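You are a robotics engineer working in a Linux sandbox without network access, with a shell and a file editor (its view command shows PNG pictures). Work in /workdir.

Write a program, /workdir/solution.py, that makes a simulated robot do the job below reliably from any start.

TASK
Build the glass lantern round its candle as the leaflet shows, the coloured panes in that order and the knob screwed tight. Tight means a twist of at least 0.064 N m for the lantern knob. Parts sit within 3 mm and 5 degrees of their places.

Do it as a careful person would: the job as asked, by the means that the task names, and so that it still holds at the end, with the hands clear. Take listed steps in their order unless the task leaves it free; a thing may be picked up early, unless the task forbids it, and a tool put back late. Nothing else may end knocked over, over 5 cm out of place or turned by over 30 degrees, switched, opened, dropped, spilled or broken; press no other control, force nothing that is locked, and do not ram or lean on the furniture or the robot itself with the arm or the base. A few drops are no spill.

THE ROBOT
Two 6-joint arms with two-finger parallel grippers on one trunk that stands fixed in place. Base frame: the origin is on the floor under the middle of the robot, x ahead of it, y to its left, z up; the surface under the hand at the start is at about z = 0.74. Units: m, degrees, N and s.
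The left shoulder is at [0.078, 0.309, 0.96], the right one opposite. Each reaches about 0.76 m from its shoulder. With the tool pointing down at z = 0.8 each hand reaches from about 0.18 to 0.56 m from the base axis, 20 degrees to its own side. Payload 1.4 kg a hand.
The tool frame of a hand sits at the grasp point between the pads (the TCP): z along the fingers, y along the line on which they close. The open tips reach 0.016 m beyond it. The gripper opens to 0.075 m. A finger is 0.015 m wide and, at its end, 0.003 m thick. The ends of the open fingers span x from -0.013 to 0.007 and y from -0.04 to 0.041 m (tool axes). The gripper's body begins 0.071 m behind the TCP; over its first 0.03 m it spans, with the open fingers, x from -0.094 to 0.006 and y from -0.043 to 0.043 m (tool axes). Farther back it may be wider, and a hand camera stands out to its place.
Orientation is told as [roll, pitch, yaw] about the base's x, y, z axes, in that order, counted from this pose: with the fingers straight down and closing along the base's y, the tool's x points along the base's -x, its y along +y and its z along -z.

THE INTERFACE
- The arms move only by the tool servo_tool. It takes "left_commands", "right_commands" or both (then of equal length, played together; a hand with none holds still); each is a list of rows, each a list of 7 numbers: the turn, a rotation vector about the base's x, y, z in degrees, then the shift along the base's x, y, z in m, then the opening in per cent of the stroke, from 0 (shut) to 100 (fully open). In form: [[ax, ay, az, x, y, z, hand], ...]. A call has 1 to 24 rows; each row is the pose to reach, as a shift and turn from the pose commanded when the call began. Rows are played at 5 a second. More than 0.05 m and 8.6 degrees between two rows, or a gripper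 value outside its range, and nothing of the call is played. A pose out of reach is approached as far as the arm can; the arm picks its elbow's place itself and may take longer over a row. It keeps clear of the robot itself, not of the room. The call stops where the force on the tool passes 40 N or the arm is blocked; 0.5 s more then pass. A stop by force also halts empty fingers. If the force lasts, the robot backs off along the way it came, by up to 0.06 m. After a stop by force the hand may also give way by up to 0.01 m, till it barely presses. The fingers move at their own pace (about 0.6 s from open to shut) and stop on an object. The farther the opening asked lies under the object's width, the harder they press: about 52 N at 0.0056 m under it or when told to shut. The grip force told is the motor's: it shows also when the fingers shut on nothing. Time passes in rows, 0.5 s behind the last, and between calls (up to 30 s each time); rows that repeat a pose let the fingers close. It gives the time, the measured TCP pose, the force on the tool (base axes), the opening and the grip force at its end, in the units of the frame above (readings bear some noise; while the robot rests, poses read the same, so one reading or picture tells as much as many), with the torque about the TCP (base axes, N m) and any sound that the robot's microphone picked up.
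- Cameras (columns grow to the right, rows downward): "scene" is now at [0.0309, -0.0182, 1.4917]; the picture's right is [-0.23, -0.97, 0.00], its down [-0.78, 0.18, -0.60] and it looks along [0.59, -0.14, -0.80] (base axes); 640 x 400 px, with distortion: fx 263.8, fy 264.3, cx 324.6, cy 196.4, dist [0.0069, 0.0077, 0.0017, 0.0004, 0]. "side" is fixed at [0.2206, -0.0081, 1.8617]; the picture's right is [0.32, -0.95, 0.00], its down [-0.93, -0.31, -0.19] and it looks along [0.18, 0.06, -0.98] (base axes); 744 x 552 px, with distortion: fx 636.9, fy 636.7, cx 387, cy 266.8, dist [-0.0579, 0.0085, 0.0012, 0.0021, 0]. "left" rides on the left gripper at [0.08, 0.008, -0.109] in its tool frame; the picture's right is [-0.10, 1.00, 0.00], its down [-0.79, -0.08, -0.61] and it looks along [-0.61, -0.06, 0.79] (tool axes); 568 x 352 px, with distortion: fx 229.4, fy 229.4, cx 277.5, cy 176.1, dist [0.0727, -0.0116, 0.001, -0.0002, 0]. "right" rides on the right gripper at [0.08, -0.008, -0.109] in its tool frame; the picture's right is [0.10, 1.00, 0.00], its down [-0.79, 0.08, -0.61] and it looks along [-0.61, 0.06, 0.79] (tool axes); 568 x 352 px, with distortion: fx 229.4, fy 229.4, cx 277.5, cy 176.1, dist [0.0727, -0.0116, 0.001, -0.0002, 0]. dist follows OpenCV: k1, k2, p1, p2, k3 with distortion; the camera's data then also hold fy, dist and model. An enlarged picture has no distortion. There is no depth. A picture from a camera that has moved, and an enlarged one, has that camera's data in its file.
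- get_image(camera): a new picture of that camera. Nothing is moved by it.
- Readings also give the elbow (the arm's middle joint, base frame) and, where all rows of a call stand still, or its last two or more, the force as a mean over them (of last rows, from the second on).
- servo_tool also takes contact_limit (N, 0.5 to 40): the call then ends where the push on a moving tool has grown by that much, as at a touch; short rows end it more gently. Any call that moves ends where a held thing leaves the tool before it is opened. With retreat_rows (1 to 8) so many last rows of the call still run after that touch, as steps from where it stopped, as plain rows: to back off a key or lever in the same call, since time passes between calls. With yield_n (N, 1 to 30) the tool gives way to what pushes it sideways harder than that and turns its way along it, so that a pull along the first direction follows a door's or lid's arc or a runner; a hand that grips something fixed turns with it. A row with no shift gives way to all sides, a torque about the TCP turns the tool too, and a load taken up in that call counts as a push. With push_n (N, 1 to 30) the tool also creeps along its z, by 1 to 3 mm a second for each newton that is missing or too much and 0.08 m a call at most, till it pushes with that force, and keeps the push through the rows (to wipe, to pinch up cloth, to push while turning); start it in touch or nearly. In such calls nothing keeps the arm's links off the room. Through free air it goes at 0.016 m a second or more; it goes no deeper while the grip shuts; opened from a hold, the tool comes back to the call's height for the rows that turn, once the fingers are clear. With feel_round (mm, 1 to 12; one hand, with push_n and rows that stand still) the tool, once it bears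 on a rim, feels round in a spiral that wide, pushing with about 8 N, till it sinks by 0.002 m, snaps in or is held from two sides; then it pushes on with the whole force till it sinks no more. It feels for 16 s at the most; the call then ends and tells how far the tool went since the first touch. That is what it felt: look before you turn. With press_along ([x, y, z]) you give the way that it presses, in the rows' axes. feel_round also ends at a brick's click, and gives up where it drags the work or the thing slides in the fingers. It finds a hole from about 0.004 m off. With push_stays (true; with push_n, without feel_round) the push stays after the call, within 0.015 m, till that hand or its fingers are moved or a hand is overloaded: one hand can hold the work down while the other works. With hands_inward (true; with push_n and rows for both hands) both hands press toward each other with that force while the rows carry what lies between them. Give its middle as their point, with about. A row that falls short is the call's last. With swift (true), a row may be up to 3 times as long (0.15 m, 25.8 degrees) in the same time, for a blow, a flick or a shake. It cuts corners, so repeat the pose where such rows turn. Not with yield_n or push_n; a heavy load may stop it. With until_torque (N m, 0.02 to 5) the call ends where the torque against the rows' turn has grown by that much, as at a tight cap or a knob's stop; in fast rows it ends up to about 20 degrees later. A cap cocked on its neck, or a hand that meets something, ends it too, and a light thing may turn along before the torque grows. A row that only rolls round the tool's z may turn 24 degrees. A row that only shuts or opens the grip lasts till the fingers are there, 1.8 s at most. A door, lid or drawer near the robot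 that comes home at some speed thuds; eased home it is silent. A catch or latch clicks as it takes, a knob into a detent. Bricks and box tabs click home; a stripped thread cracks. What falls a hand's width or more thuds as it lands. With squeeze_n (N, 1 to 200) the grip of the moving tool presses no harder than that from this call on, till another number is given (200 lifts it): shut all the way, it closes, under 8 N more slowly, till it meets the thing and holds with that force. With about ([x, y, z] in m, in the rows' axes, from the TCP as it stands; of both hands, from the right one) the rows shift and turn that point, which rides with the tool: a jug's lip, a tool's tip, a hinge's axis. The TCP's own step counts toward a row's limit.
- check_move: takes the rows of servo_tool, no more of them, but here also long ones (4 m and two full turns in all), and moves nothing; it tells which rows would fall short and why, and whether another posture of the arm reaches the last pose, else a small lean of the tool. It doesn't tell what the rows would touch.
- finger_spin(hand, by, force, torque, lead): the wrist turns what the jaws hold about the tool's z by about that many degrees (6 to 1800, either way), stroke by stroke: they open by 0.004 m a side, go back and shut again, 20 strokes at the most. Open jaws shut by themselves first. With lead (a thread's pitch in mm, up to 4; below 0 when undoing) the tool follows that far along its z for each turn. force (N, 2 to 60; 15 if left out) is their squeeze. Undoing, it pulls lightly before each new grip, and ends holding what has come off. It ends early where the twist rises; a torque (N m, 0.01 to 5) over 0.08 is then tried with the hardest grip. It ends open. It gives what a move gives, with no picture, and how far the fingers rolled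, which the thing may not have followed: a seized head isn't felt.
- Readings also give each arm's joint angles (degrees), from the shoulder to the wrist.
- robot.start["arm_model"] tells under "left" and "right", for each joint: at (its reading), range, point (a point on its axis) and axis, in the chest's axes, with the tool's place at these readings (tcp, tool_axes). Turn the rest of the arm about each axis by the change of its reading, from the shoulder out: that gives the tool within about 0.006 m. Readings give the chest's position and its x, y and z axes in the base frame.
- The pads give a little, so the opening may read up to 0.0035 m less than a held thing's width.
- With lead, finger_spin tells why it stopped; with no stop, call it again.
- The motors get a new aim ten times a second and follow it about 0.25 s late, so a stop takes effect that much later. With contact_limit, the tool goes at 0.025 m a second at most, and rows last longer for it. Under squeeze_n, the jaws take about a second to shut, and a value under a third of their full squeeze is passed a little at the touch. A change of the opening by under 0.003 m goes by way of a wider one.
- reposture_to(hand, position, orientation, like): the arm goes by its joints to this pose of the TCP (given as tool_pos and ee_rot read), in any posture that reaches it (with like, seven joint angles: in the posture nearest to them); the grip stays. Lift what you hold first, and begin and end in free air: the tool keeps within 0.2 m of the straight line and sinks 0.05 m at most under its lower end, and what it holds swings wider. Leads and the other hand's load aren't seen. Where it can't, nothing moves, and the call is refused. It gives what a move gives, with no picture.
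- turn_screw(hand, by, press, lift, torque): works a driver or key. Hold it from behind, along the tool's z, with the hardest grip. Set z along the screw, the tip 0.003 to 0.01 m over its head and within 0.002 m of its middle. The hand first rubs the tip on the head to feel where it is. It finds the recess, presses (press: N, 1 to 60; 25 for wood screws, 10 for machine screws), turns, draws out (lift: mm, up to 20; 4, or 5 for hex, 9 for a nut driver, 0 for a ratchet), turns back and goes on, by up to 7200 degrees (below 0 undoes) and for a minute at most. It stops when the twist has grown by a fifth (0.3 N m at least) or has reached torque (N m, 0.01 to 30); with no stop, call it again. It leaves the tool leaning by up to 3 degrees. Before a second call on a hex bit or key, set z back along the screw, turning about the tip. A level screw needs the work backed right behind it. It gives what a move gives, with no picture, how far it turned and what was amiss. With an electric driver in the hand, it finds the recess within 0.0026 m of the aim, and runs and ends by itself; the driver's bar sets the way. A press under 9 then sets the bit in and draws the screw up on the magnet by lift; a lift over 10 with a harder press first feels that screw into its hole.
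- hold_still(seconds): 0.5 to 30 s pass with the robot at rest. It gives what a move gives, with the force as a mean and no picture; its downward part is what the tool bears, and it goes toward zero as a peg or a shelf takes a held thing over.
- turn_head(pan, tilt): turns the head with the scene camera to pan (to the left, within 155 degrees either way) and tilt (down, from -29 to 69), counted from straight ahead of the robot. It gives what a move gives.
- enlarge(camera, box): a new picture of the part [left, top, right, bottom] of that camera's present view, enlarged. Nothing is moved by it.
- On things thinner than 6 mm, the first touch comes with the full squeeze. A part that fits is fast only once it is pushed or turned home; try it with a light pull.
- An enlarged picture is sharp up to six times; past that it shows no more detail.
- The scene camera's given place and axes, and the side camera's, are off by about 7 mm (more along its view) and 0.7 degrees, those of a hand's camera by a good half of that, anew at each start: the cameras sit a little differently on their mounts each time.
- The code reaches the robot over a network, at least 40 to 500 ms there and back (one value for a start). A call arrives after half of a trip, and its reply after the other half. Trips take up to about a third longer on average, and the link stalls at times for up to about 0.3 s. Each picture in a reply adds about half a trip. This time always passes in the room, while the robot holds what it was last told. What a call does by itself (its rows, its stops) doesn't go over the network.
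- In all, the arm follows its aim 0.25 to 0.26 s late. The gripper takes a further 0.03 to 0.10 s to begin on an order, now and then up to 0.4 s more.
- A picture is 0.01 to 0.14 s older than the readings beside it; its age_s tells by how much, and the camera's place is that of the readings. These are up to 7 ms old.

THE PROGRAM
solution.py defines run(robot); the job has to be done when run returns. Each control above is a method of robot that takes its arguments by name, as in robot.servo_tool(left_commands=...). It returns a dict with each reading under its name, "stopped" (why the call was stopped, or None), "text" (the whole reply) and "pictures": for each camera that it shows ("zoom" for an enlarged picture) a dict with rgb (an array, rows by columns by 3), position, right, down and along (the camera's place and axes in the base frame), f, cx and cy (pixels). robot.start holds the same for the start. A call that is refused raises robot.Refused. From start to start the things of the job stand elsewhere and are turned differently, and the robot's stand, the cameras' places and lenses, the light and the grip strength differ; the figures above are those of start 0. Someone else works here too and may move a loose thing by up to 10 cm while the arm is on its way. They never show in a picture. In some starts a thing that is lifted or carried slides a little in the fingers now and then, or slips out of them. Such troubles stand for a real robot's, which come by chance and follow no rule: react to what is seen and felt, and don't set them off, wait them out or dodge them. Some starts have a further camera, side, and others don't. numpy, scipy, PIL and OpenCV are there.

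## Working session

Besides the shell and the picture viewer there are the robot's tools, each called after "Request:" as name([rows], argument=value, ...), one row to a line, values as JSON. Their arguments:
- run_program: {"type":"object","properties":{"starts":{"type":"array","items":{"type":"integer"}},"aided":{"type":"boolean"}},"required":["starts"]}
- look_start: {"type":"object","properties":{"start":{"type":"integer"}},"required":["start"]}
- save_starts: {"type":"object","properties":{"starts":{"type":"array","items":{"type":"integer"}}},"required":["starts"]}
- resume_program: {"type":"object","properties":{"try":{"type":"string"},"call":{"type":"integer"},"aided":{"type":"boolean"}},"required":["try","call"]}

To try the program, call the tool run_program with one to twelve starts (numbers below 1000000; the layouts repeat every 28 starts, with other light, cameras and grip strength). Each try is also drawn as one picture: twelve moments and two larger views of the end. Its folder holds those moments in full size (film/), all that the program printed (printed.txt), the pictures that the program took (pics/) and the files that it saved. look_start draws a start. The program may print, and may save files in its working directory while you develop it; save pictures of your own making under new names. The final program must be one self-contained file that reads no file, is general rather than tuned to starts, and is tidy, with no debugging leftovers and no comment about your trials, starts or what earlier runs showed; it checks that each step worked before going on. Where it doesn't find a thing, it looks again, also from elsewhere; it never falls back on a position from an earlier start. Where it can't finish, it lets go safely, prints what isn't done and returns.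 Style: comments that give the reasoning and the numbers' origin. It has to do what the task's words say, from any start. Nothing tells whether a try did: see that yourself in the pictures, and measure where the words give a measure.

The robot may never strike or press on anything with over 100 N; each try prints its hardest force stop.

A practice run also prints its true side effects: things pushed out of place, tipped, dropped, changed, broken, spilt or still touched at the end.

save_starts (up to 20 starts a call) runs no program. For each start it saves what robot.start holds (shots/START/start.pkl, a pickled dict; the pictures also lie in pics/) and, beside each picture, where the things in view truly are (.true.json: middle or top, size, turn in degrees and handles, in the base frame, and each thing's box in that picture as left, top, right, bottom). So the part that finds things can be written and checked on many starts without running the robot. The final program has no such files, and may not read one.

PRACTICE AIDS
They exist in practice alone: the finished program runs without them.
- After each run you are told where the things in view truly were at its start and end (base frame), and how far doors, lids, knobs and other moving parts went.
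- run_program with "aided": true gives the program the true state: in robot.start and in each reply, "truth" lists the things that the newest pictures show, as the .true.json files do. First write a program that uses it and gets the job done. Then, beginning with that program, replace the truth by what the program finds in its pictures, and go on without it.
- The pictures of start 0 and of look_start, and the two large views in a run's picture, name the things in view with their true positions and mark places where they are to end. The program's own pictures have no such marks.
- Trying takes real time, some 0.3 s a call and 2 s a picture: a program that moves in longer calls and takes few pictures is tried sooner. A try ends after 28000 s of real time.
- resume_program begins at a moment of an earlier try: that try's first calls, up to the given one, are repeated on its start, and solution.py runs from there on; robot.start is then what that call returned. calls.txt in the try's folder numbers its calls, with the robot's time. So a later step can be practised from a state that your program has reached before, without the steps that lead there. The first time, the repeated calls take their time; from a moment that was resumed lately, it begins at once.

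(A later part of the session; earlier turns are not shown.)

Request:
run_program(starts=[2801,5603,8404,14006,28007,56009,84012,140015,280016,560017])

```text
start 2801: the program ran to its end; ended at 2266 s after 1157 calls; force stops 0; side effects: none; picture: runs/041_start2801/film.png
truly, at the start (base frame, m): lantern base middle [0.423, -0.025, 0.753], turned 12.0 degrees; grooved post middle [0.386, 0.303, 0.824], turned -92.0 degrees; grooved post middle [0.384, 0.249, 0.824], turned -92.0 degrees; grooved post middle [0.382, 0.195, 0.824], turned -92.0 degrees; grooved post middle [0.38, 0.141, 0.824], turned -92.0 degrees; red glass pane middle [0.53, 0.206, 0.809], turned -11.0 degrees; yellow glass pane middle [0.546, 0.285, 0.809], turned -11.0 degrees; green glass pane middle [0.522, 0.165, 0.809], turned -11.0 degrees; blue glass pane middle [0.538, 0.243, 0.809], turned -11.0 degrees; brass candle cup middle [0.368, -0.228, 0.756], turned 92.0 degrees; cream pillar candle middle [0.567, 0.069, 0.778], turned 85.0 degrees; lantern roof middle [0.508, -0.274, 0.776], turned 23.0 degrees; lantern knob middle [0.371, -0.153, 0.754], turned -124.0 degrees; post holder middle [0.383, 0.222, 0.752], turned -92.0 degrees; red centring cap middle [0.524, 0.65, 0.747], turned -90.0 degrees; pane holder middle [0.534, 0.225, 0.754], turned -101.0 degrees
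truly, at the end (base frame, m): lantern base middle [0.36, 0.028, 0.753], turned 2.0 degrees; grooved post middle [0.413, 0.085, 0.826], turned -88.0 degrees; grooved post middle [0.303, 0.08, 0.826], turned -87.0 degrees; grooved post middle [0.308, -0.03, 0.826], turned -178.0 degrees; grooved post middle [0.417, -0.025, 0.826], turned -88.0 degrees; red glass pane middle [0.358, 0.082, 0.827], turned 2.0 degrees; yellow glass pane middle [0.306, 0.025, 0.827], turned -88.0 degrees; green glass pane middle [0.362, -0.028, 0.827], turned 2.0 degrees; blue glass pane middle [0.415, 0.029, 0.827], turned -88.0 degrees; brass candle cup middle [0.361, 0.027, 0.766], turned 110.0 degrees; cream pillar candle middle [0.361, 0.026, 0.793], turned 63.0 degrees; lantern roof middle [0.361, 0.028, 0.928], turned 2.0 degrees; lantern knob middle [0.453, 0.102, 0.753], turned -129.0 degrees; purple votive candle middle [0.374, -0.64, 0.774], turned -90.0 degrees; purple votive candle middle [0.374, -0.715, 0.774], turned -90.0 degrees; pink face cloth middle [0.43, -0.489, 0.757], its own corners [[0.424, -0.398, 0.743], [0.391, -0.513, 0.743], [0.5, -0.517, 0.753], [0.522, -0.401, 0.743]], 42% lying open
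At the candle: something has been moved.
At the knob: the right arm stopped in row 19 (right hand): the held thing left the tool; the commanded pose is now the measured one.
At the knob: neither hand can take the knob to its place.
At the knob: neither hand can take the knob to its place.
At the knob: neither hand can take the knob to its place.
At the knob: neither hand can take the knob to its place.
At the knob: neither hand can take the knob to its place.
At the knob: neither hand can take the knob to its place.
At the knob: neither hand can take the knob to its place.
At the knob: neither hand can take the knob to its place.
At the knob: neither hand can take the knob to its place.
Giving up: the knob could not be fitted.
Not fitted: knob.

start 5603: the program ran to its end; ended at 1740 s after 759 calls; force stops 0; side effects: none; picture: runs/041_start5603/film.png
truly, at the start (base frame, m): lantern base middle [0.4, -0.035, 0.753], turned -80.0 degrees; grooved post middle [0.309, 0.279, 0.824], turned -80.0 degrees; grooved post middle [0.319, 0.226, 0.824], turned -80.0 degrees; grooved post middle [0.329, 0.173, 0.824], turned -80.0 degrees; grooved post middle [0.338, 0.119, 0.824], turned -80.0 degrees; red glass pane middle [0.509, 0.188, 0.809], turned 38.0 degrees; yellow glass pane middle [0.46, 0.251, 0.809], turned 38.0 degrees; green glass pane middle [0.535, 0.155, 0.809], turned 38.0 degrees; blue glass pane middle [0.486, 0.218, 0.809], turned 38.0 degrees; brass candle cup middle [0.252, -0.06, 0.756], turned -13.0 degrees; cream pillar candle middle [0.257, 0.049, 0.778], turned -114.0 degrees; lantern roof middle [0.534, -0.22, 0.776], turned 92.0 degrees; lantern knob middle [0.401, -0.178, 0.754], turned -121.0 degrees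; post holder middle [0.324, 0.199, 0.752], turned -80.0 degrees; pane holder middle [0.498, 0.203, 0.754], turned -52.0 degrees; pink face cloth middle [0.33, -0.489, 0.757], its own corners [[0.324, -0.398, 0.743], [0.291, -0.513, 0.743], [0.4, -0.517, 0.753], [0.422, -0.401, 0.743]], 42% lying open
truly, at the end (base frame, m): lantern base middle [0.369, -0.038, 0.753], turned -92.0 degrees; grooved post middle [0.426, 0.014, 0.826], turned -92.0 degrees; grooved post middle [0.316, 0.019, 0.826], turned -92.0 degrees; grooved post middle [0.311, -0.091, 0.826], turned 178.0 degrees; grooved post middle [0.421, -0.095, 0.826], turned 177.0 degrees; red glass pane middle [0.367, -0.093, 0.827], turned -3.0 degrees; yellow glass pane middle [0.424, -0.04, 0.827], turned -93.0 degrees; green glass pane middle [0.372, 0.017, 0.827], turned -3.0 degrees; blue glass pane middle [0.314, -0.036, 0.827], turned -93.0 degrees; brass candle cup middle [0.37, -0.039, 0.766], turned -47.0 degrees; cream pillar candle middle [0.371, -0.039, 0.793], turned -84.0 degrees; lantern roof middle [0.369, -0.038, 0.928], turned 87.0 degrees; lantern knob middle [0.369, -0.038, 0.969], turned -39.0 degrees; purple votive candle middle [0.274, -0.64, 0.774], turned -90.0 degrees; pink face cloth middle [0.33, -0.489, 0.757], its own corners [[0.324, -0.398, 0.743], [0.291, -0.513, 0.743], [0.4, -0.517, 0.753], [0.422, -0.401, 0.743]], 42% lying open; purple votive candle middle [0.274, -0.715, 0.774], turned -90.0 degrees
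The knob has taken a twist of 0.22 N m.
The lantern is built and its knob is tight.

start 8404: the program ran to its end; ended at 1189 s after 684 calls; force stops 0; side effects: none; picture: runs/041_start8404/film.png
truly, at the start (base frame, m): lantern base middle [0.484, 0.106, 0.753], turned -96.0 degrees; grooved post middle [0.332, 0.376, 0.824], turned -92.0 degrees; grooved post middle [0.331, 0.322, 0.824], turned -92.0 degrees; grooved post middle [0.329, 0.268, 0.824], turned -92.0 degrees; grooved post middle [0.327, 0.214, 0.824], turned -92.0 degrees; red glass pane middle [0.485, 0.277, 0.809], turned -5.0 degrees; yellow glass pane middle [0.492, 0.357, 0.809], turned -5.0 degrees; green glass pane middle [0.482, 0.235, 0.809], turned -5.0 degrees; blue glass pane middle [0.489, 0.315, 0.809], turned -5.0 degrees; brass candle cup middle [0.35, 0.145, 0.756], turned 173.0 degrees; cream pillar candle middle [0.325, -0.222, 0.778], turned -162.0 degrees; lantern roof middle [0.513, -0.113, 0.776], turned 19.0 degrees; lantern knob middle [0.319, -0.155, 0.754], turned -167.0 degrees; post holder middle [0.33, 0.295, 0.752], turned -92.0 degrees; red centring cap middle [0.474, 0.7, 0.747], turned -90.0 degrees; pane holder middle [0.487, 0.296, 0.754], turned -95.0 degrees
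truly, at the end (base frame, m): lantern base middle [0.391, 0.044, 0.753], turned -72.0 degrees; grooved post middle [0.322, 0.08, 0.826], turned -163.0 degrees; grooved post middle [0.46, 0.007, 0.826], turned -163.0 degrees; grooved post middle [0.354, -0.025, 0.826], turned -73.0 degrees; grooved post middle [0.427, 0.113, 0.826], turned -72.0 degrees; red glass pane middle [0.374, 0.096, 0.827], turned 17.0 degrees; yellow glass pane middle [0.338, 0.027, 0.827], turned -73.0 degrees; green glass pane middle [0.407, -0.009, 0.827], turned 17.0 degrees; blue glass pane middle [0.444, 0.059, 0.827], turned -73.0 degrees; brass candle cup middle [0.391, 0.045, 0.766], turned -114.0 degrees; cream pillar candle middle [0.391, 0.046, 0.793], turned -152.0 degrees; lantern roof middle [0.391, 0.044, 0.928], turned 17.0 degrees; lantern knob middle [0.391, 0.044, 0.969], turned -94.0 degrees; purple votive candle middle [0.324, -0.59, 0.774], turned -90.0 degrees; purple votive candle middle [0.324, -0.665, 0.774], turned -90.0 degrees; pink face cloth middle [0.38, -0.439, 0.757], its own corners [[0.374, -0.348, 0.743], [0.341, -0.463, 0.743], [0.45, -0.467, 0.753], [0.472, -0.351, 0.743]], 42% lying open
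The knob has taken a twist of 0.26 N m.
The lantern is built and its knob is tight.

start 14006: the program ran to its end; ended at 1259 s after 726 calls; force stops 0; side effects: none; picture: runs/041_start14006/film.png
truly, at the start (base frame, m): lantern base middle [0.445, 0.04, 0.753], turned 117.0 degrees; grooved post middle [0.374, 0.336, 0.824], turned -123.0 degrees; grooved post middle [0.345, 0.29, 0.824], turned -123.0 degrees; grooved post middle [0.315, 0.245, 0.824], turned -123.0 degrees; grooved post middle [0.285, 0.2, 0.824], turned -123.0 degrees; red glass pane middle [0.509, 0.244, 0.809], turned -3.0 degrees; yellow glass pane middle [0.513, 0.324, 0.809], turned -3.0 degrees; green glass pane middle [0.506, 0.202, 0.809], turned -3.0 degrees; blue glass pane middle [0.511, 0.282, 0.809], turned -3.0 degrees; brass candle cup middle [0.339, -0.153, 0.756], turned -6.0 degrees; cream pillar candle middle [0.287, 0.02, 0.778], turned 79.0 degrees; lantern roof middle [0.506, -0.188, 0.776], turned -49.0 degrees; lantern knob middle [0.278, -0.191, 0.754], turned 31.0 degrees; post holder middle [0.33, 0.268, 0.752], turned -123.0 degrees; red centring cap middle [0.424, 0.7, 0.747], turned -90.0 degrees; pane holder middle [0.51, 0.263, 0.754], turned -93.0 degrees
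truly, at the end (base frame, m): lantern base middle [0.363, 0.093, 0.753], turned 118.0 degrees; grooved post middle [0.386, 0.167, 0.826], turned -152.0 degrees; grooved post middle [0.437, 0.07, 0.826], turned -152.0 degrees; grooved post middle [0.289, 0.117, 0.826], turned -153.0 degrees; grooved post middle [0.34, 0.019, 0.826], turned -153.0 degrees; red glass pane middle [0.412, 0.118, 0.827], turned -63.0 degrees; yellow glass pane middle [0.338, 0.142, 0.827], turned 27.0 degrees; green glass pane middle [0.314, 0.068, 0.827], turned -63.0 degrees; blue glass pane middle [0.388, 0.044, 0.827], turned 27.0 degrees; brass candle cup middle [0.363, 0.095, 0.766], turned 109.0 degrees; cream pillar candle middle [0.363, 0.095, 0.793], turned 120.0 degrees; lantern roof middle [0.363, 0.093, 0.928], turned -63.0 degrees; lantern knob middle [0.363, 0.093, 0.969], turned 127.0 degrees; purple votive candle middle [0.274, -0.59, 0.774], turned -90.0 degrees; purple votive candle middle [0.274, -0.665, 0.774], turned -90.0 degrees; pink face cloth middle [0.33, -0.439, 0.757], its own corners [[0.324, -0.348, 0.743], [0.291, -0.463, 0.743], [0.4, -0.467, 0.753], [0.422, -0.351, 0.743]], 42% lying open
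At the cup: the right arm stopped in row 6 (right hand): the held thing left the tool; the commanded pose is now the measured one.
At the candle: something has been moved.
The knob has taken a twist of 0.29 N m.
The lantern is built and its knob is tight.

start 28007: the program ran to its end; ended at 1392 s after 705 calls; force stops 0; side effects: none; picture: runs/041_start28007/film.png
truly, at the start (base frame, m): lantern base middle [0.523, 0.053, 0.753], turned -84.0 degrees; grooved post middle [0.351, 0.323, 0.824], turned -88.0 degrees; grooved post middle [0.353, 0.269, 0.824], turned -88.0 degrees; grooved post middle [0.355, 0.215, 0.824], turned -88.0 degrees; grooved post middle [0.357, 0.161, 0.824], turned -88.0 degrees; red glass pane middle [0.566, 0.243, 0.809], turned 11.0 degrees; yellow glass pane middle [0.551, 0.321, 0.809], turned 11.0 degrees; green glass pane middle [0.574, 0.201, 0.809], turned 11.0 degrees; blue glass pane middle [0.559, 0.28, 0.809], turned 11.0 degrees; brass candle cup middle [0.35, -0.034, 0.756], turned -161.0 degrees; cream pillar candle middle [0.286, -0.236, 0.778], turned -172.0 degrees; lantern roof middle [0.51, -0.187, 0.776], turned 179.0 degrees; lantern knob middle [0.375, -0.185, 0.754], turned 139.0 degrees; post holder middle [0.354, 0.242, 0.752], turned -88.0 degrees; pane holder middle [0.562, 0.261, 0.754], turned -79.0 degrees
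truly, at the end (base frame, m): lantern base middle [0.443, 0.053, 0.753], turned -79.0 degrees; grooved post middle [0.507, 0.01, 0.826], turned -79.0 degrees; grooved post middle [0.486, 0.118, 0.826], turned -79.0 degrees; grooved post middle [0.378, 0.097, 0.826], turned -79.0 degrees; grooved post middle [0.399, -0.011, 0.826], turned -169.0 degrees; red glass pane middle [0.432, 0.107, 0.827], turned 11.0 degrees; yellow glass pane middle [0.389, 0.042, 0.827], turned -79.0 degrees; green glass pane middle [0.453, -0.001, 0.827], turned 11.0 degrees; blue glass pane middle [0.497, 0.063, 0.827], turned -79.0 degrees; brass candle cup middle [0.444, 0.054, 0.766], turned 126.0 degrees; cream pillar candle middle [0.444, 0.055, 0.793], turned 166.0 degrees; lantern roof middle [0.443, 0.053, 0.928], turned -169.0 degrees; lantern knob middle [0.443, 0.053, 0.969], turned -152.0 degrees; purple votive candle middle [0.324, -0.64, 0.774], turned -90.0 degrees; pink face cloth middle [0.38, -0.489, 0.757], its own corners [[0.374, -0.398, 0.743], [0.341, -0.513, 0.743], [0.45, -0.517, 0.753], [0.472, -0.401, 0.743]], 42% lying open; purple votive candle middle [0.324, -0.715, 0.774], turned -90.0 degrees
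The knob has taken a twist of 0.27 N m.
The lantern is built and its knob is tight.

start 56009: the program ran to its end; ended at 1411 s after 715 calls; force stops 0; side effects: none; picture: runs/041_start56009/film.png
truly, at the start (base frame, m): lantern base middle [0.539, -0.095, 0.753], turned 155.0 degrees; grooved post middle [0.31, 0.174, 0.824], turned -79.0 degrees; grooved post middle [0.32, 0.121, 0.824], turned -79.0 degrees; grooved post middle [0.33, 0.067, 0.824], turned -79.0 degrees; grooved post middle [0.339, 0.014, 0.824], turned -79.0 degrees; red glass pane middle [0.499, 0.133, 0.809], turned 31.0 degrees; yellow glass pane middle [0.458, 0.201, 0.809], turned 31.0 degrees; green glass pane middle [0.52, 0.097, 0.809], turned 31.0 degrees; blue glass pane middle [0.479, 0.165, 0.809], turned 31.0 degrees; brass candle cup middle [0.377, -0.102, 0.756], turned -173.0 degrees; cream pillar candle middle [0.302, -0.373, 0.778], turned -60.0 degrees; lantern roof middle [0.524, -0.361, 0.776], turned -102.0 degrees; lantern knob middle [0.326, -0.213, 0.754], turned 81.0 degrees; red centring cap middle [0.474, 0.55, 0.747], turned -90.0 degrees; post holder middle [0.325, 0.094, 0.752], turned -79.0 degrees; blue centring cap middle [0.474, 0.635, 0.747], turned -90.0 degrees
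truly, at the end (base frame, m): lantern base middle [0.41, -0.104, 0.753], turned 178.0 degrees; grooved post middle [0.357, -0.047, 0.826], turned 178.0 degrees; grooved post middle [0.467, -0.051, 0.826], turned 178.0 degrees; grooved post middle [0.353, -0.157, 0.826], turned -92.0 degrees; grooved post middle [0.463, -0.161, 0.826], turned -92.0 degrees; red glass pane middle [0.413, -0.049, 0.827], turned -3.0 degrees; yellow glass pane middle [0.355, -0.102, 0.827], turned -93.0 degrees; green glass pane middle [0.408, -0.159, 0.827], turned -3.0 degrees; blue glass pane middle [0.465, -0.105, 0.827], turned 87.0 degrees; brass candle cup middle [0.409, -0.104, 0.766], turned -177.0 degrees; cream pillar candle middle [0.41, -0.103, 0.793], turned 20.0 degrees; lantern roof middle [0.41, -0.104, 0.927], turned -93.0 degrees; lantern knob middle [0.41, -0.104, 0.969], turned 112.0 degrees; pink face cloth middle [0.38, -0.588, 0.757], its own corners [[0.375, -0.498, 0.743], [0.342, -0.613, 0.743], [0.451, -0.617, 0.753], [0.472, -0.501, 0.743]], 42% lying open; purple votive candle middle [0.324, -0.74, 0.774], turned -90.0 degrees; red centring cap middle [0.474, 0.55, 0.747], turned -90.0 degrees
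The knob has taken a twist of 0.26 N m.
The lantern is built and its knob is tight.

start 84012: the program ran to its end; ended at 1515 s after 743 calls; force stops 0; side effects: none; picture: runs/041_start84012/film.png
truly, at the start (base frame, m): lantern base middle [0.538, 0.148, 0.753], turned -81.0 degrees; grooved post middle [0.303, 0.34, 0.824], turned -93.0 degrees; grooved post middle [0.3, 0.286, 0.824], turned -93.0 degrees; grooved post middle [0.298, 0.233, 0.824], turned -93.0 degrees; grooved post middle [0.295, 0.179, 0.824], turned -93.0 degrees; red glass pane middle [0.474, 0.341, 0.809], turned 3.0 degrees; yellow glass pane middle [0.469, 0.42, 0.809], turned 3.0 degrees; green glass pane middle [0.476, 0.299, 0.809], turned 3.0 degrees; blue glass pane middle [0.472, 0.378, 0.809], turned 3.0 degrees; brass candle cup middle [0.336, -0.09, 0.756], turned 71.0 degrees; cream pillar candle middle [0.401, 0.018, 0.778], turned -80.0 degrees; lantern roof middle [0.56, -0.048, 0.776], turned -89.0 degrees; lantern knob middle [0.578, -0.164, 0.754], turned -174.0 degrees; post holder middle [0.299, 0.259, 0.752], turned -93.0 degrees; pane holder middle [0.473, 0.36, 0.754], turned -87.0 degrees; red centring cap middle [0.474, 0.75, 0.747], turned -90.0 degrees
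truly, at the end (base frame, m): lantern base middle [0.438, 0.153, 0.753], turned -69.0 degrees; grooved post middle [0.367, 0.186, 0.826], turned -70.0 degrees; grooved post middle [0.406, 0.083, 0.826], turned -159.0 degrees; grooved post middle [0.509, 0.121, 0.826], turned -69.0 degrees; grooved post middle [0.47, 0.224, 0.826], turned -69.0 degrees; red glass pane middle [0.49, 0.172, 0.827], turned -70.0 degrees; yellow glass pane middle [0.418, 0.205, 0.827], turned 20.0 degrees; green glass pane middle [0.386, 0.134, 0.827], turned -70.0 degrees; blue glass pane middle [0.457, 0.102, 0.827], turned 20.0 degrees; brass candle cup middle [0.437, 0.153, 0.766], turned 38.0 degrees; cream pillar candle middle [0.436, 0.153, 0.793], turned -87.0 degrees; lantern roof middle [0.438, 0.154, 0.928], turned -70.0 degrees; lantern knob middle [0.438, 0.154, 0.969], turned -89.0 degrees; purple votive candle middle [0.324, -0.54, 0.774], turned -90.0 degrees; purple votive candle middle [0.324, -0.615, 0.774], turned -90.0 degrees; pink face cloth middle [0.38, -0.388, 0.757], its own corners [[0.374, -0.298, 0.743], [0.342, -0.413, 0.743], [0.45, -0.417, 0.753], [0.472, -0.301, 0.743]], 42% lying open
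The knob has taken a twist of 0.35 N m.
The lantern is built and its knob is tight.

start 140015: the program ran to its end; ended at 1463 s after 707 calls; force stops 0; side effects: none; picture: runs/041_start140015/film.png
truly, at the start (base frame, m): lantern base middle [0.47, 0.117, 0.753], turned -120.0 degrees; grooved post middle [0.309, 0.41, 0.824], turned -87.0 degrees; grooved post middle [0.312, 0.356, 0.824], turned -87.0 degrees; grooved post middle [0.315, 0.302, 0.824], turned -87.0 degrees; grooved post middle [0.317, 0.248, 0.824], turned -87.0 degrees; red glass pane middle [0.48, 0.318, 0.809], turned 2.0 degrees; yellow glass pane middle [0.477, 0.398, 0.809], turned 2.0 degrees; green glass pane middle [0.481, 0.276, 0.809], turned 2.0 degrees; blue glass pane middle [0.479, 0.356, 0.809], turned 2.0 degrees; brass candle cup middle [0.254, 0.019, 0.756], turned 176.0 degrees; cream pillar candle middle [0.303, 0.098, 0.778], turned 68.0 degrees; lantern roof middle [0.489, -0.104, 0.776], turned 105.0 degrees; lantern knob middle [0.309, -0.06, 0.754], turned 54.0 degrees; post holder middle [0.313, 0.329, 0.752], turned -87.0 degrees; pane holder middle [0.479, 0.337, 0.754], turned -88.0 degrees
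truly, at the end (base frame, m): lantern base middle [0.41, 0.124, 0.753], turned -155.0 degrees; grooved post middle [0.483, 0.097, 0.826], turned -155.0 degrees; grooved post middle [0.337, 0.15, 0.826], turned -155.0 degrees; grooved post middle [0.437, 0.197, 0.826], turned -155.0 degrees; grooved post middle [0.383, 0.05, 0.826], turned -156.0 degrees; red glass pane middle [0.46, 0.147, 0.827], turned -66.0 degrees; yellow glass pane middle [0.387, 0.174, 0.827], turned 24.0 degrees; green glass pane middle [0.36, 0.101, 0.827], turned -66.0 degrees; blue glass pane middle [0.433, 0.074, 0.827], turned 25.0 degrees; brass candle cup middle [0.409, 0.124, 0.766], turned -129.0 degrees; cream pillar candle middle [0.41, 0.124, 0.793], turned 109.0 degrees; lantern roof middle [0.41, 0.124, 0.928], turned 114.0 degrees; lantern knob middle [0.41, 0.124, 0.969], turned 145.0 degrees; purple votive candle middle [0.274, -0.54, 0.774], turned -90.0 degrees; purple votive candle middle [0.274, -0.615, 0.774], turned -90.0 degrees; pink face cloth middle [0.33, -0.389, 0.757], its own corners [[0.324, -0.298, 0.743], [0.291, -0.413, 0.743], [0.4, -0.417, 0.753], [0.422, -0.301, 0.743]], 42% lying open
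The knob has taken a twist of 0.25 N m.
The lantern is built and its knob is tight.

start 280016: the program ran to its end; ended at 1528 s after 761 calls; force stops 0; side effects: none; picture: runs/041_start280016/film.png
truly, at the start (base frame, m): lantern base middle [0.533, 0.048, 0.753], turned -103.0 degrees; grooved post middle [0.392, 0.276, 0.824], turned -98.0 degrees; grooved post middle [0.384, 0.223, 0.824], turned -98.0 degrees; grooved post middle [0.376, 0.17, 0.824], turned -98.0 degrees; grooved post middle [0.368, 0.116, 0.824], turned -98.0 degrees; red glass pane middle [0.589, 0.243, 0.809], turned -1.0 degrees; yellow glass pane middle [0.591, 0.323, 0.809], turned -1.0 degrees; green glass pane middle [0.589, 0.201, 0.809], turned -1.0 degrees; blue glass pane middle [0.59, 0.281, 0.809], turned -1.0 degrees; brass candle cup middle [0.421, -0.103, 0.756], turned 163.0 degrees; cream pillar candle middle [0.347, 0.007, 0.778], turned 56.0 degrees; lantern roof middle [0.598, -0.163, 0.776], turned 29.0 degrees; lantern knob middle [0.452, -0.207, 0.754], turned 33.0 degrees; post holder middle [0.38, 0.196, 0.752], turned -98.0 degrees; red centring cap middle [0.524, 0.65, 0.747], turned -90.0 degrees; blue centring cap middle [0.524, 0.735, 0.747], turned -90.0 degrees
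truly, at the end (base frame, m): lantern base middle [0.404, 0.008, 0.753], turned -85.0 degrees; grooved post middle [0.454, 0.067, 0.826], turned -85.0 degrees; grooved post middle [0.345, 0.058, 0.826], turned -175.0 degrees; grooved post middle [0.354, -0.052, 0.826], turned -176.0 degrees; grooved post middle [0.464, -0.042, 0.826], turned -176.0 degrees; red glass pane middle [0.4, 0.063, 0.827], turned 4.0 degrees; yellow glass pane middle [0.35, 0.003, 0.827], turned -86.0 degrees; green glass pane middle [0.41, -0.047, 0.827], turned 4.0 degrees; blue glass pane middle [0.459, 0.012, 0.827], turned -86.0 degrees; brass candle cup middle [0.405, 0.008, 0.766], turned 58.0 degrees; cream pillar candle middle [0.405, 0.009, 0.793], turned 47.0 degrees; lantern roof middle [0.404, 0.008, 0.928], turned 4.0 degrees; lantern knob middle [0.404, 0.008, 0.969], turned 110.0 degrees; purple votive candle middle [0.374, -0.64, 0.774], turned -90.0 degrees; pink face cloth middle [0.43, -0.489, 0.757], its own corners [[0.424, -0.398, 0.743], [0.391, -0.513, 0.743], [0.5, -0.517, 0.753], [0.522, -0.401, 0.743]], 42% lying open; purple votive candle middle [0.374, -0.715, 0.774], turned -90.0 degrees
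The knob has taken a twist of 0.13 N m.
The lantern is built and its knob is tight.

start 560017: the program ran to its end; ended at 1375 s after 743 calls; force stops 0; side effects: none; picture: runs/041_start560017/film.png
truly, at the start (base frame, m): lantern base middle [0.463, -0.021, 0.753], turned -92.0 degrees; grooved post middle [0.309, 0.279, 0.824], turned -86.0 degrees; grooved post middle [0.313, 0.225, 0.824], turned -86.0 degrees; grooved post middle [0.317, 0.171, 0.824], turned -86.0 degrees; grooved post middle [0.321, 0.117, 0.824], turned -86.0 degrees; red glass pane middle [0.479, 0.191, 0.809], turned 5.0 degrees; yellow glass pane middle [0.473, 0.271, 0.809], turned 5.0 degrees; green glass pane middle [0.483, 0.149, 0.809], turned 5.0 degrees; blue glass pane middle [0.476, 0.229, 0.809], turned 5.0 degrees; brass candle cup middle [0.321, -0.064, 0.756], turned 105.0 degrees; cream pillar candle middle [0.479, -0.165, 0.778], turned -4.0 degrees; lantern roof middle [0.472, -0.275, 0.776], turned 86.0 degrees; lantern knob middle [0.276, -0.279, 0.754], turned 141.0 degrees; red centring cap middle [0.424, 0.6, 0.747], turned -90.0 degrees; post holder middle [0.315, 0.198, 0.752], turned -86.0 degrees; blue centring cap middle [0.424, 0.685, 0.747], turned -90.0 degrees
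truly, at the end (base frame, m): lantern base middle [0.406, 0.015, 0.753], turned -81.0 degrees; grooved post middle [0.451, 0.079, 0.826], turned -81.0 degrees; grooved post middle [0.342, 0.061, 0.826], turned -170.0 degrees; grooved post middle [0.36, -0.048, 0.826], turned -171.0 degrees; grooved post middle [0.469, -0.03, 0.826], turned -171.0 degrees; red glass pane middle [0.351, 0.006, 0.827], turned -81.0 degrees; yellow glass pane middle [0.415, -0.039, 0.827], turned 9.0 degrees; green glass pane middle [0.46, 0.023, 0.827], turned -81.0 degrees; blue glass pane middle [0.398, 0.07, 0.827], turned 9.0 degrees; brass candle cup middle [0.407, 0.015, 0.766], turned 141.0 degrees; cream pillar candle middle [0.408, 0.016, 0.793], turned 25.0 degrees; lantern roof middle [0.405, 0.015, 0.928], turned 99.0 degrees; lantern knob middle [0.405, 0.015, 0.969], turned 173.0 degrees; pink face cloth middle [0.33, -0.539, 0.757], its own corners [[0.324, -0.448, 0.743], [0.291, -0.563, 0.743], [0.4, -0.567, 0.753], [0.422, -0.451, 0.743]], 42% lying open; purple votive candle middle [0.274, -0.69, 0.774], turned -90.0 degrees; purple votive candle middle [0.274, -0.765, 0.774], turned -90.0 degrees
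The knob has taken a twist of 0.14 N m.
The lantern is built and its knob is tight.
```

```bash
cd /workdir && ls runs/041_start2801 && cat runs/041_start2801/printed.txt && tail -80 runs/041_start2801/calls.txt | cut -c1-220
```

```text
calls.txt
film
film.png
pics
printed.txt
solution.py
At the candle: something has been moved.
At the knob: the right arm stopped in row 19 (right hand): the held thing left the tool; the commanded pose is now the measured one.
At the knob: neither hand can take the knob to its place.
At the knob: neither hand can take the knob to its place.
At the knob: neither hand can take the knob to its place.
At the knob: neither hand can take the knob to its place.
At the knob: neither hand can take the knob to its place.
At the knob: neither hand can take the knob to its place.
At the knob: neither hand can take the knob to its place.
At the knob: neither hand can take the knob to its place.
At the knob: neither hand can take the knob to its place.
Giving up: the knob could not be fitted.
Not fitted: knob.
1078 2102.8 s enlarge
1079 2103.6 s enlarge
1080 2104.4 s enlarge
1081 2105.2 s enlarge
1082 2106.0 s enlarge
1083 2106.7 s enlarge
1084 2107.6 s enlarge
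1085 2108.3 s enlarge
1086 2109.1 s enlarge
1087 2109.9 s enlarge
1088 2119.8 s servo_tool
1089 2121.2 s servo_tool
1090 2121.7 s enlarge
1091 2130.5 s servo_tool
1092 2131.0 s enlarge
1093 2131.8 s enlarge
1094 2148.0 s enlarge
1095 2148.9 s enlarge
1096 2149.6 s enlarge
1097 2150.5 s enlarge
1098 2151.2 s enlarge
1099 2151.9 s enlarge
1100 2152.8 s enlarge
1101 2153.5 s enlarge
1102 2157.9 s enlarge
1103 2158.7 s enlarge
1104 2159.5 s enlarge
1105 2160.3 s enlarge
1106 2161.0 s enlarge
1107 2161.8 s enlarge
1108 2162.5 s enlarge
1109 2163.3 s enlarge
1110 2164.1 s enlarge
1111 2164.9 s enlarge
1112 2165.7 s enlarge
1113 2174.2 s servo_tool
1114 2174.7 s enlarge
1115 2182.8 s servo_tool
1116 2183.2 s enlarge
1117 2185.4 s enlarge
1118 2186.2 s enlarge
1119 2187.0 s enlarge
1120 2187.8 s enlarge
1121 2188.6 s enlarge
1122 2189.3 s enlarge
1123 2190.1 s enlarge
1124 2190.9 s enlarge
1125 2191.7 s enlarge
1126 2192.5 s enlarge
1127 2193.3 s enlarge
1128 2202.9 s servo_tool
1129 2204.6 s servo_tool
1130 2205.0 s enlarge
1131 2214.1 s servo_tool
1132 2215.7 s servo_tool
1133 2221.5 s servo_tool
1134 2222.7 s servo_tool
1135 2223.2 s enlarge
1136 2223.9 s enlarge
1137 2224.8 s enlarge
1138 2225.6 s enlarge
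1139 2226.3 s enlarge
1140 2232.8 s enlarge
1141 2233.6 s enlarge
1142 2234.5 s enlarge
1143 2235.3 s enlarge
1144 2236.0 s enlarge
1145 2236.9 s enlarge
1146 2237.7 s enlarge
1147 2238.4 s enlarge
1148 2239.2 s enlarge
1149 2239.9 s enlarge
1150 2240.7 s enlarge
1151 2251.1 s servo_tool
1152 2252.9 s servo_tool
1153 2253.4 s enlarge
1154 2262.7 s servo_tool
1155 2263.9 s servo_tool
1156 2264.4 s enlarge
1157 2265.3 s enlarge
```

```bash
cd /workdir && wc solution.py && ls src && diff -r src /tmp/src_041 && echo same; ls runs | tail -22
```

```text
  2316  14247 113772 solution.py
00_head.py
10_geometry.py
20_shapes.py
30_belief.py
40_vision.py
50_arm.py
60_scene.py
70_kit.py
80_plan.py
90_job.py
same
037_start152
037_start169
037_start171
037_start172
037_start174
037_start175
037_start177
037_start5
037_start9
038_start172
039_start172
040_start987654
041_start140015
041_start14006
041_start280016
041_start28007
041_start2801
041_start560017
041_start56009
041_start5603
041_start84012
041_start8404
```

View /workdir/runs/041_start2801/film.png

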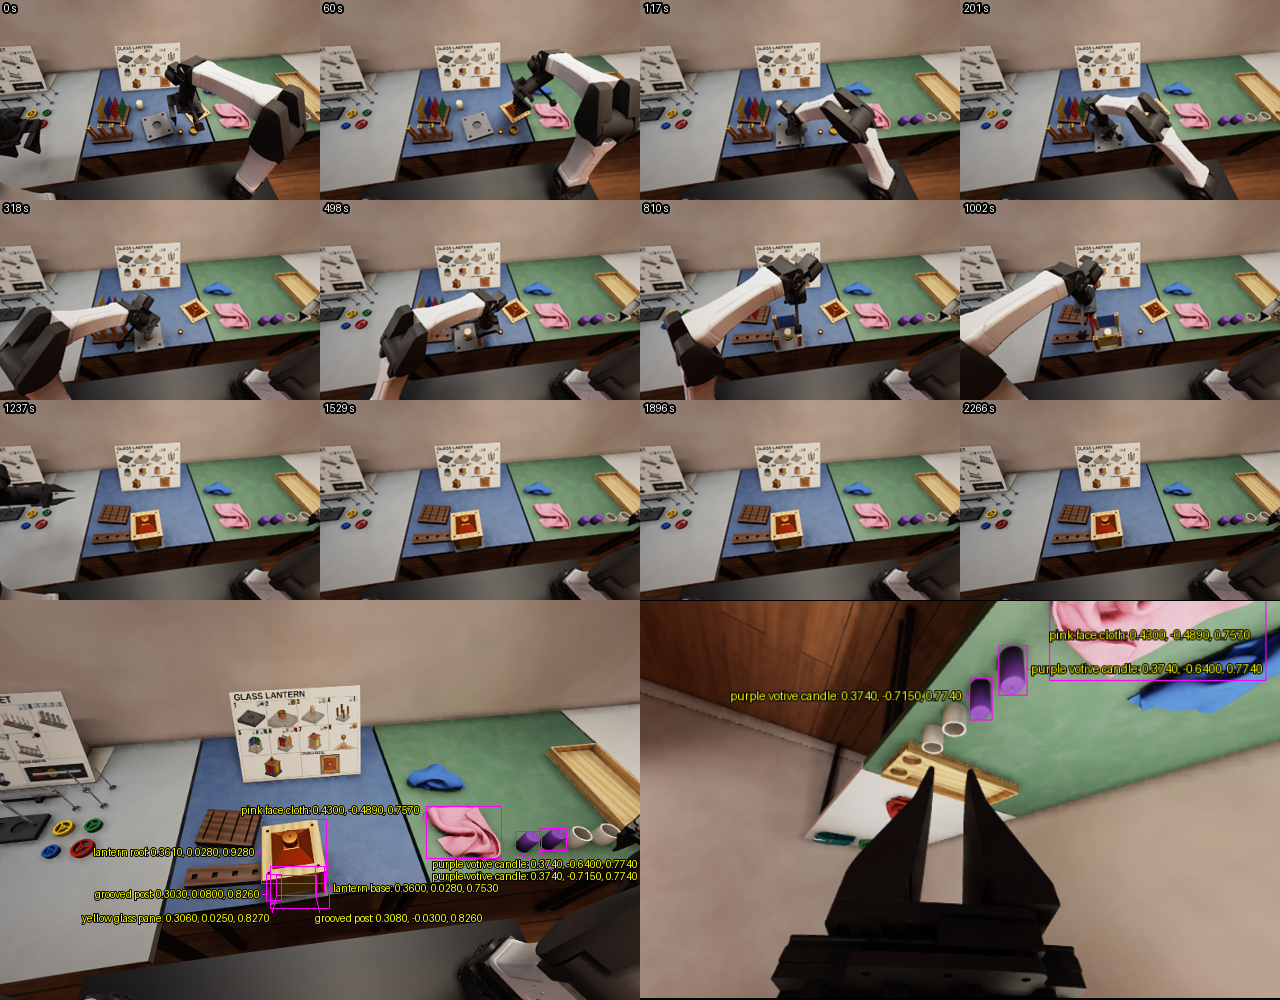

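```bash
cd /workdir && awk '$4!="enlarge"' runs/041_start2801/calls.txt | awk '$2>700 && $2<1300' | tr '\n' ';' | cut -c1-6000; echo; grep -n finger_spin runs/041_start2801/calls.txt; ls runs/041_start2801/pics | wc -l; ls runs/041_start2801/film
```

```text
360 702.5 s servo_tool;361 704.9 s servo_tool;364 713.0 s servo_tool;367 720.1 s servo_tool;370 727.6 s servo_tool;375 737.0 s servo_tool;376 738.4 s servo_tool;380 746.6 s servo_tool;384 751.9 s servo_tool;388 757.5 s servo_tool;389 760.4 s servo_tool;390 763.4 s servo_tool;391 766.4 s servo_tool;392 769.4 s servo_tool;393 771.2 s servo_tool;394 772.6 s servo_tool;395 775.5 s servo_tool;400 784.9 s servo_tool;401 786.3 s servo_tool;402 791.1 s servo_tool;404 795.2 s servo_tool;406 797.3 s servo_tool;407 800.3 s servo_tool;408 802.7 s servo_tool;411 809.0 s servo_tool;414 815.8 s servo_tool;417 823.0 s servo_tool;422 831.7 s servo_tool;426 838.8 s servo_tool;430 843.9 s servo_tool;434 849.3 s servo_tool;435 852.3 s servo_tool;436 855.2 s servo_tool;437 858.2 s servo_tool;438 861.2 s servo_tool;439 863.1 s servo_tool;440 864.5 s servo_tool;441 867.5 s servo_tool;447 877.2 s servo_tool;448 882.6 s servo_tool;450 886.5 s servo_tool;452 892.9 s servo_tool;454 895.1 s servo_tool;455 898.0 s servo_tool;456 900.4 s servo_tool;459 910.6 s servo_tool;460 911.9 s servo_tool;463 918.8 s servo_tool;468 928.0 s servo_tool;471 935.3 s servo_tool;474 939.7 s servo_tool;477 944.4 s servo_tool;478 947.4 s servo_tool;479 950.4 s servo_tool;480 953.4 s servo_tool;481 956.5 s servo_tool;482 958.4 s servo_tool;483 959.8 s servo_tool;484 962.8 s servo_tool;489 971.9 s servo_tool;491 975.8 s servo_tool;493 982.2 s servo_tool;495 984.3 s servo_tool;496 987.3 s servo_tool;497 989.7 s servo_tool;500 995.4 s servo_tool;503 1002.4 s servo_tool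;506 1009.6 s servo_tool;511 1018.8 s servo_tool;512 1020.0 s servo_tool;516 1027.1 s servo_tool;520 1035.4 s servo_tool;521 1041.0 s servo_tool;525 1046.2 s servo_tool;529 1051.7 s servo_tool;530 1054.7 s servo_tool;531 1057.7 s servo_tool;532 1060.7 s servo_tool;533 1063.7 s servo_tool;534 1065.5 s servo_tool;535 1066.9 s servo_tool;536 1069.9 s servo_tool;542 1080.2 s servo_tool;543 1081.6 s servo_tool;544 1085.4 s servo_tool;546 1089.5 s servo_tool;548 1095.9 s servo_tool;550 1098.7 s servo_tool;551 1101.9 s servo_tool;552 1104.5 s servo_tool;555 1113.0 s servo_tool;558 1120.1 s servo_tool;563 1128.4 s servo_tool;566 1133.0 s servo_tool;569 1136.9 s servo_tool;570 1138.9 s servo_tool;571 1140.8 s servo_tool;572 1142.2 s servo_tool;573 1145.4 s servo_tool;577 1153.6 s servo_tool;579 1157.5 s servo_tool;581 1163.9 s servo_tool;583 1170.3 s servo_tool;585 1173.0 s servo_tool;586 1176.1 s servo_tool;589 1183.3 s servo_tool;590 1185.0 s servo_tool;591 1186.3 s servo_tool;597 1196.1 s servo_tool;598 1198.0 s servo_tool;599 1199.2 s reposture_to;628 1237.3 s servo_tool;645 1263.8 s servo_tool;646 1265.4 s servo_tool;648 1274.9 s servo_tool;649 1276.7 s servo_tool;

1666
00_0s.png
01_60s.png
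02_117s.png
03_201s.png
04_318s.png
05_498s.png
06_810s.png
07_1002s.png
08_1237s.png
09_1529s.png
10_1896s.png
11_2266s.png
```

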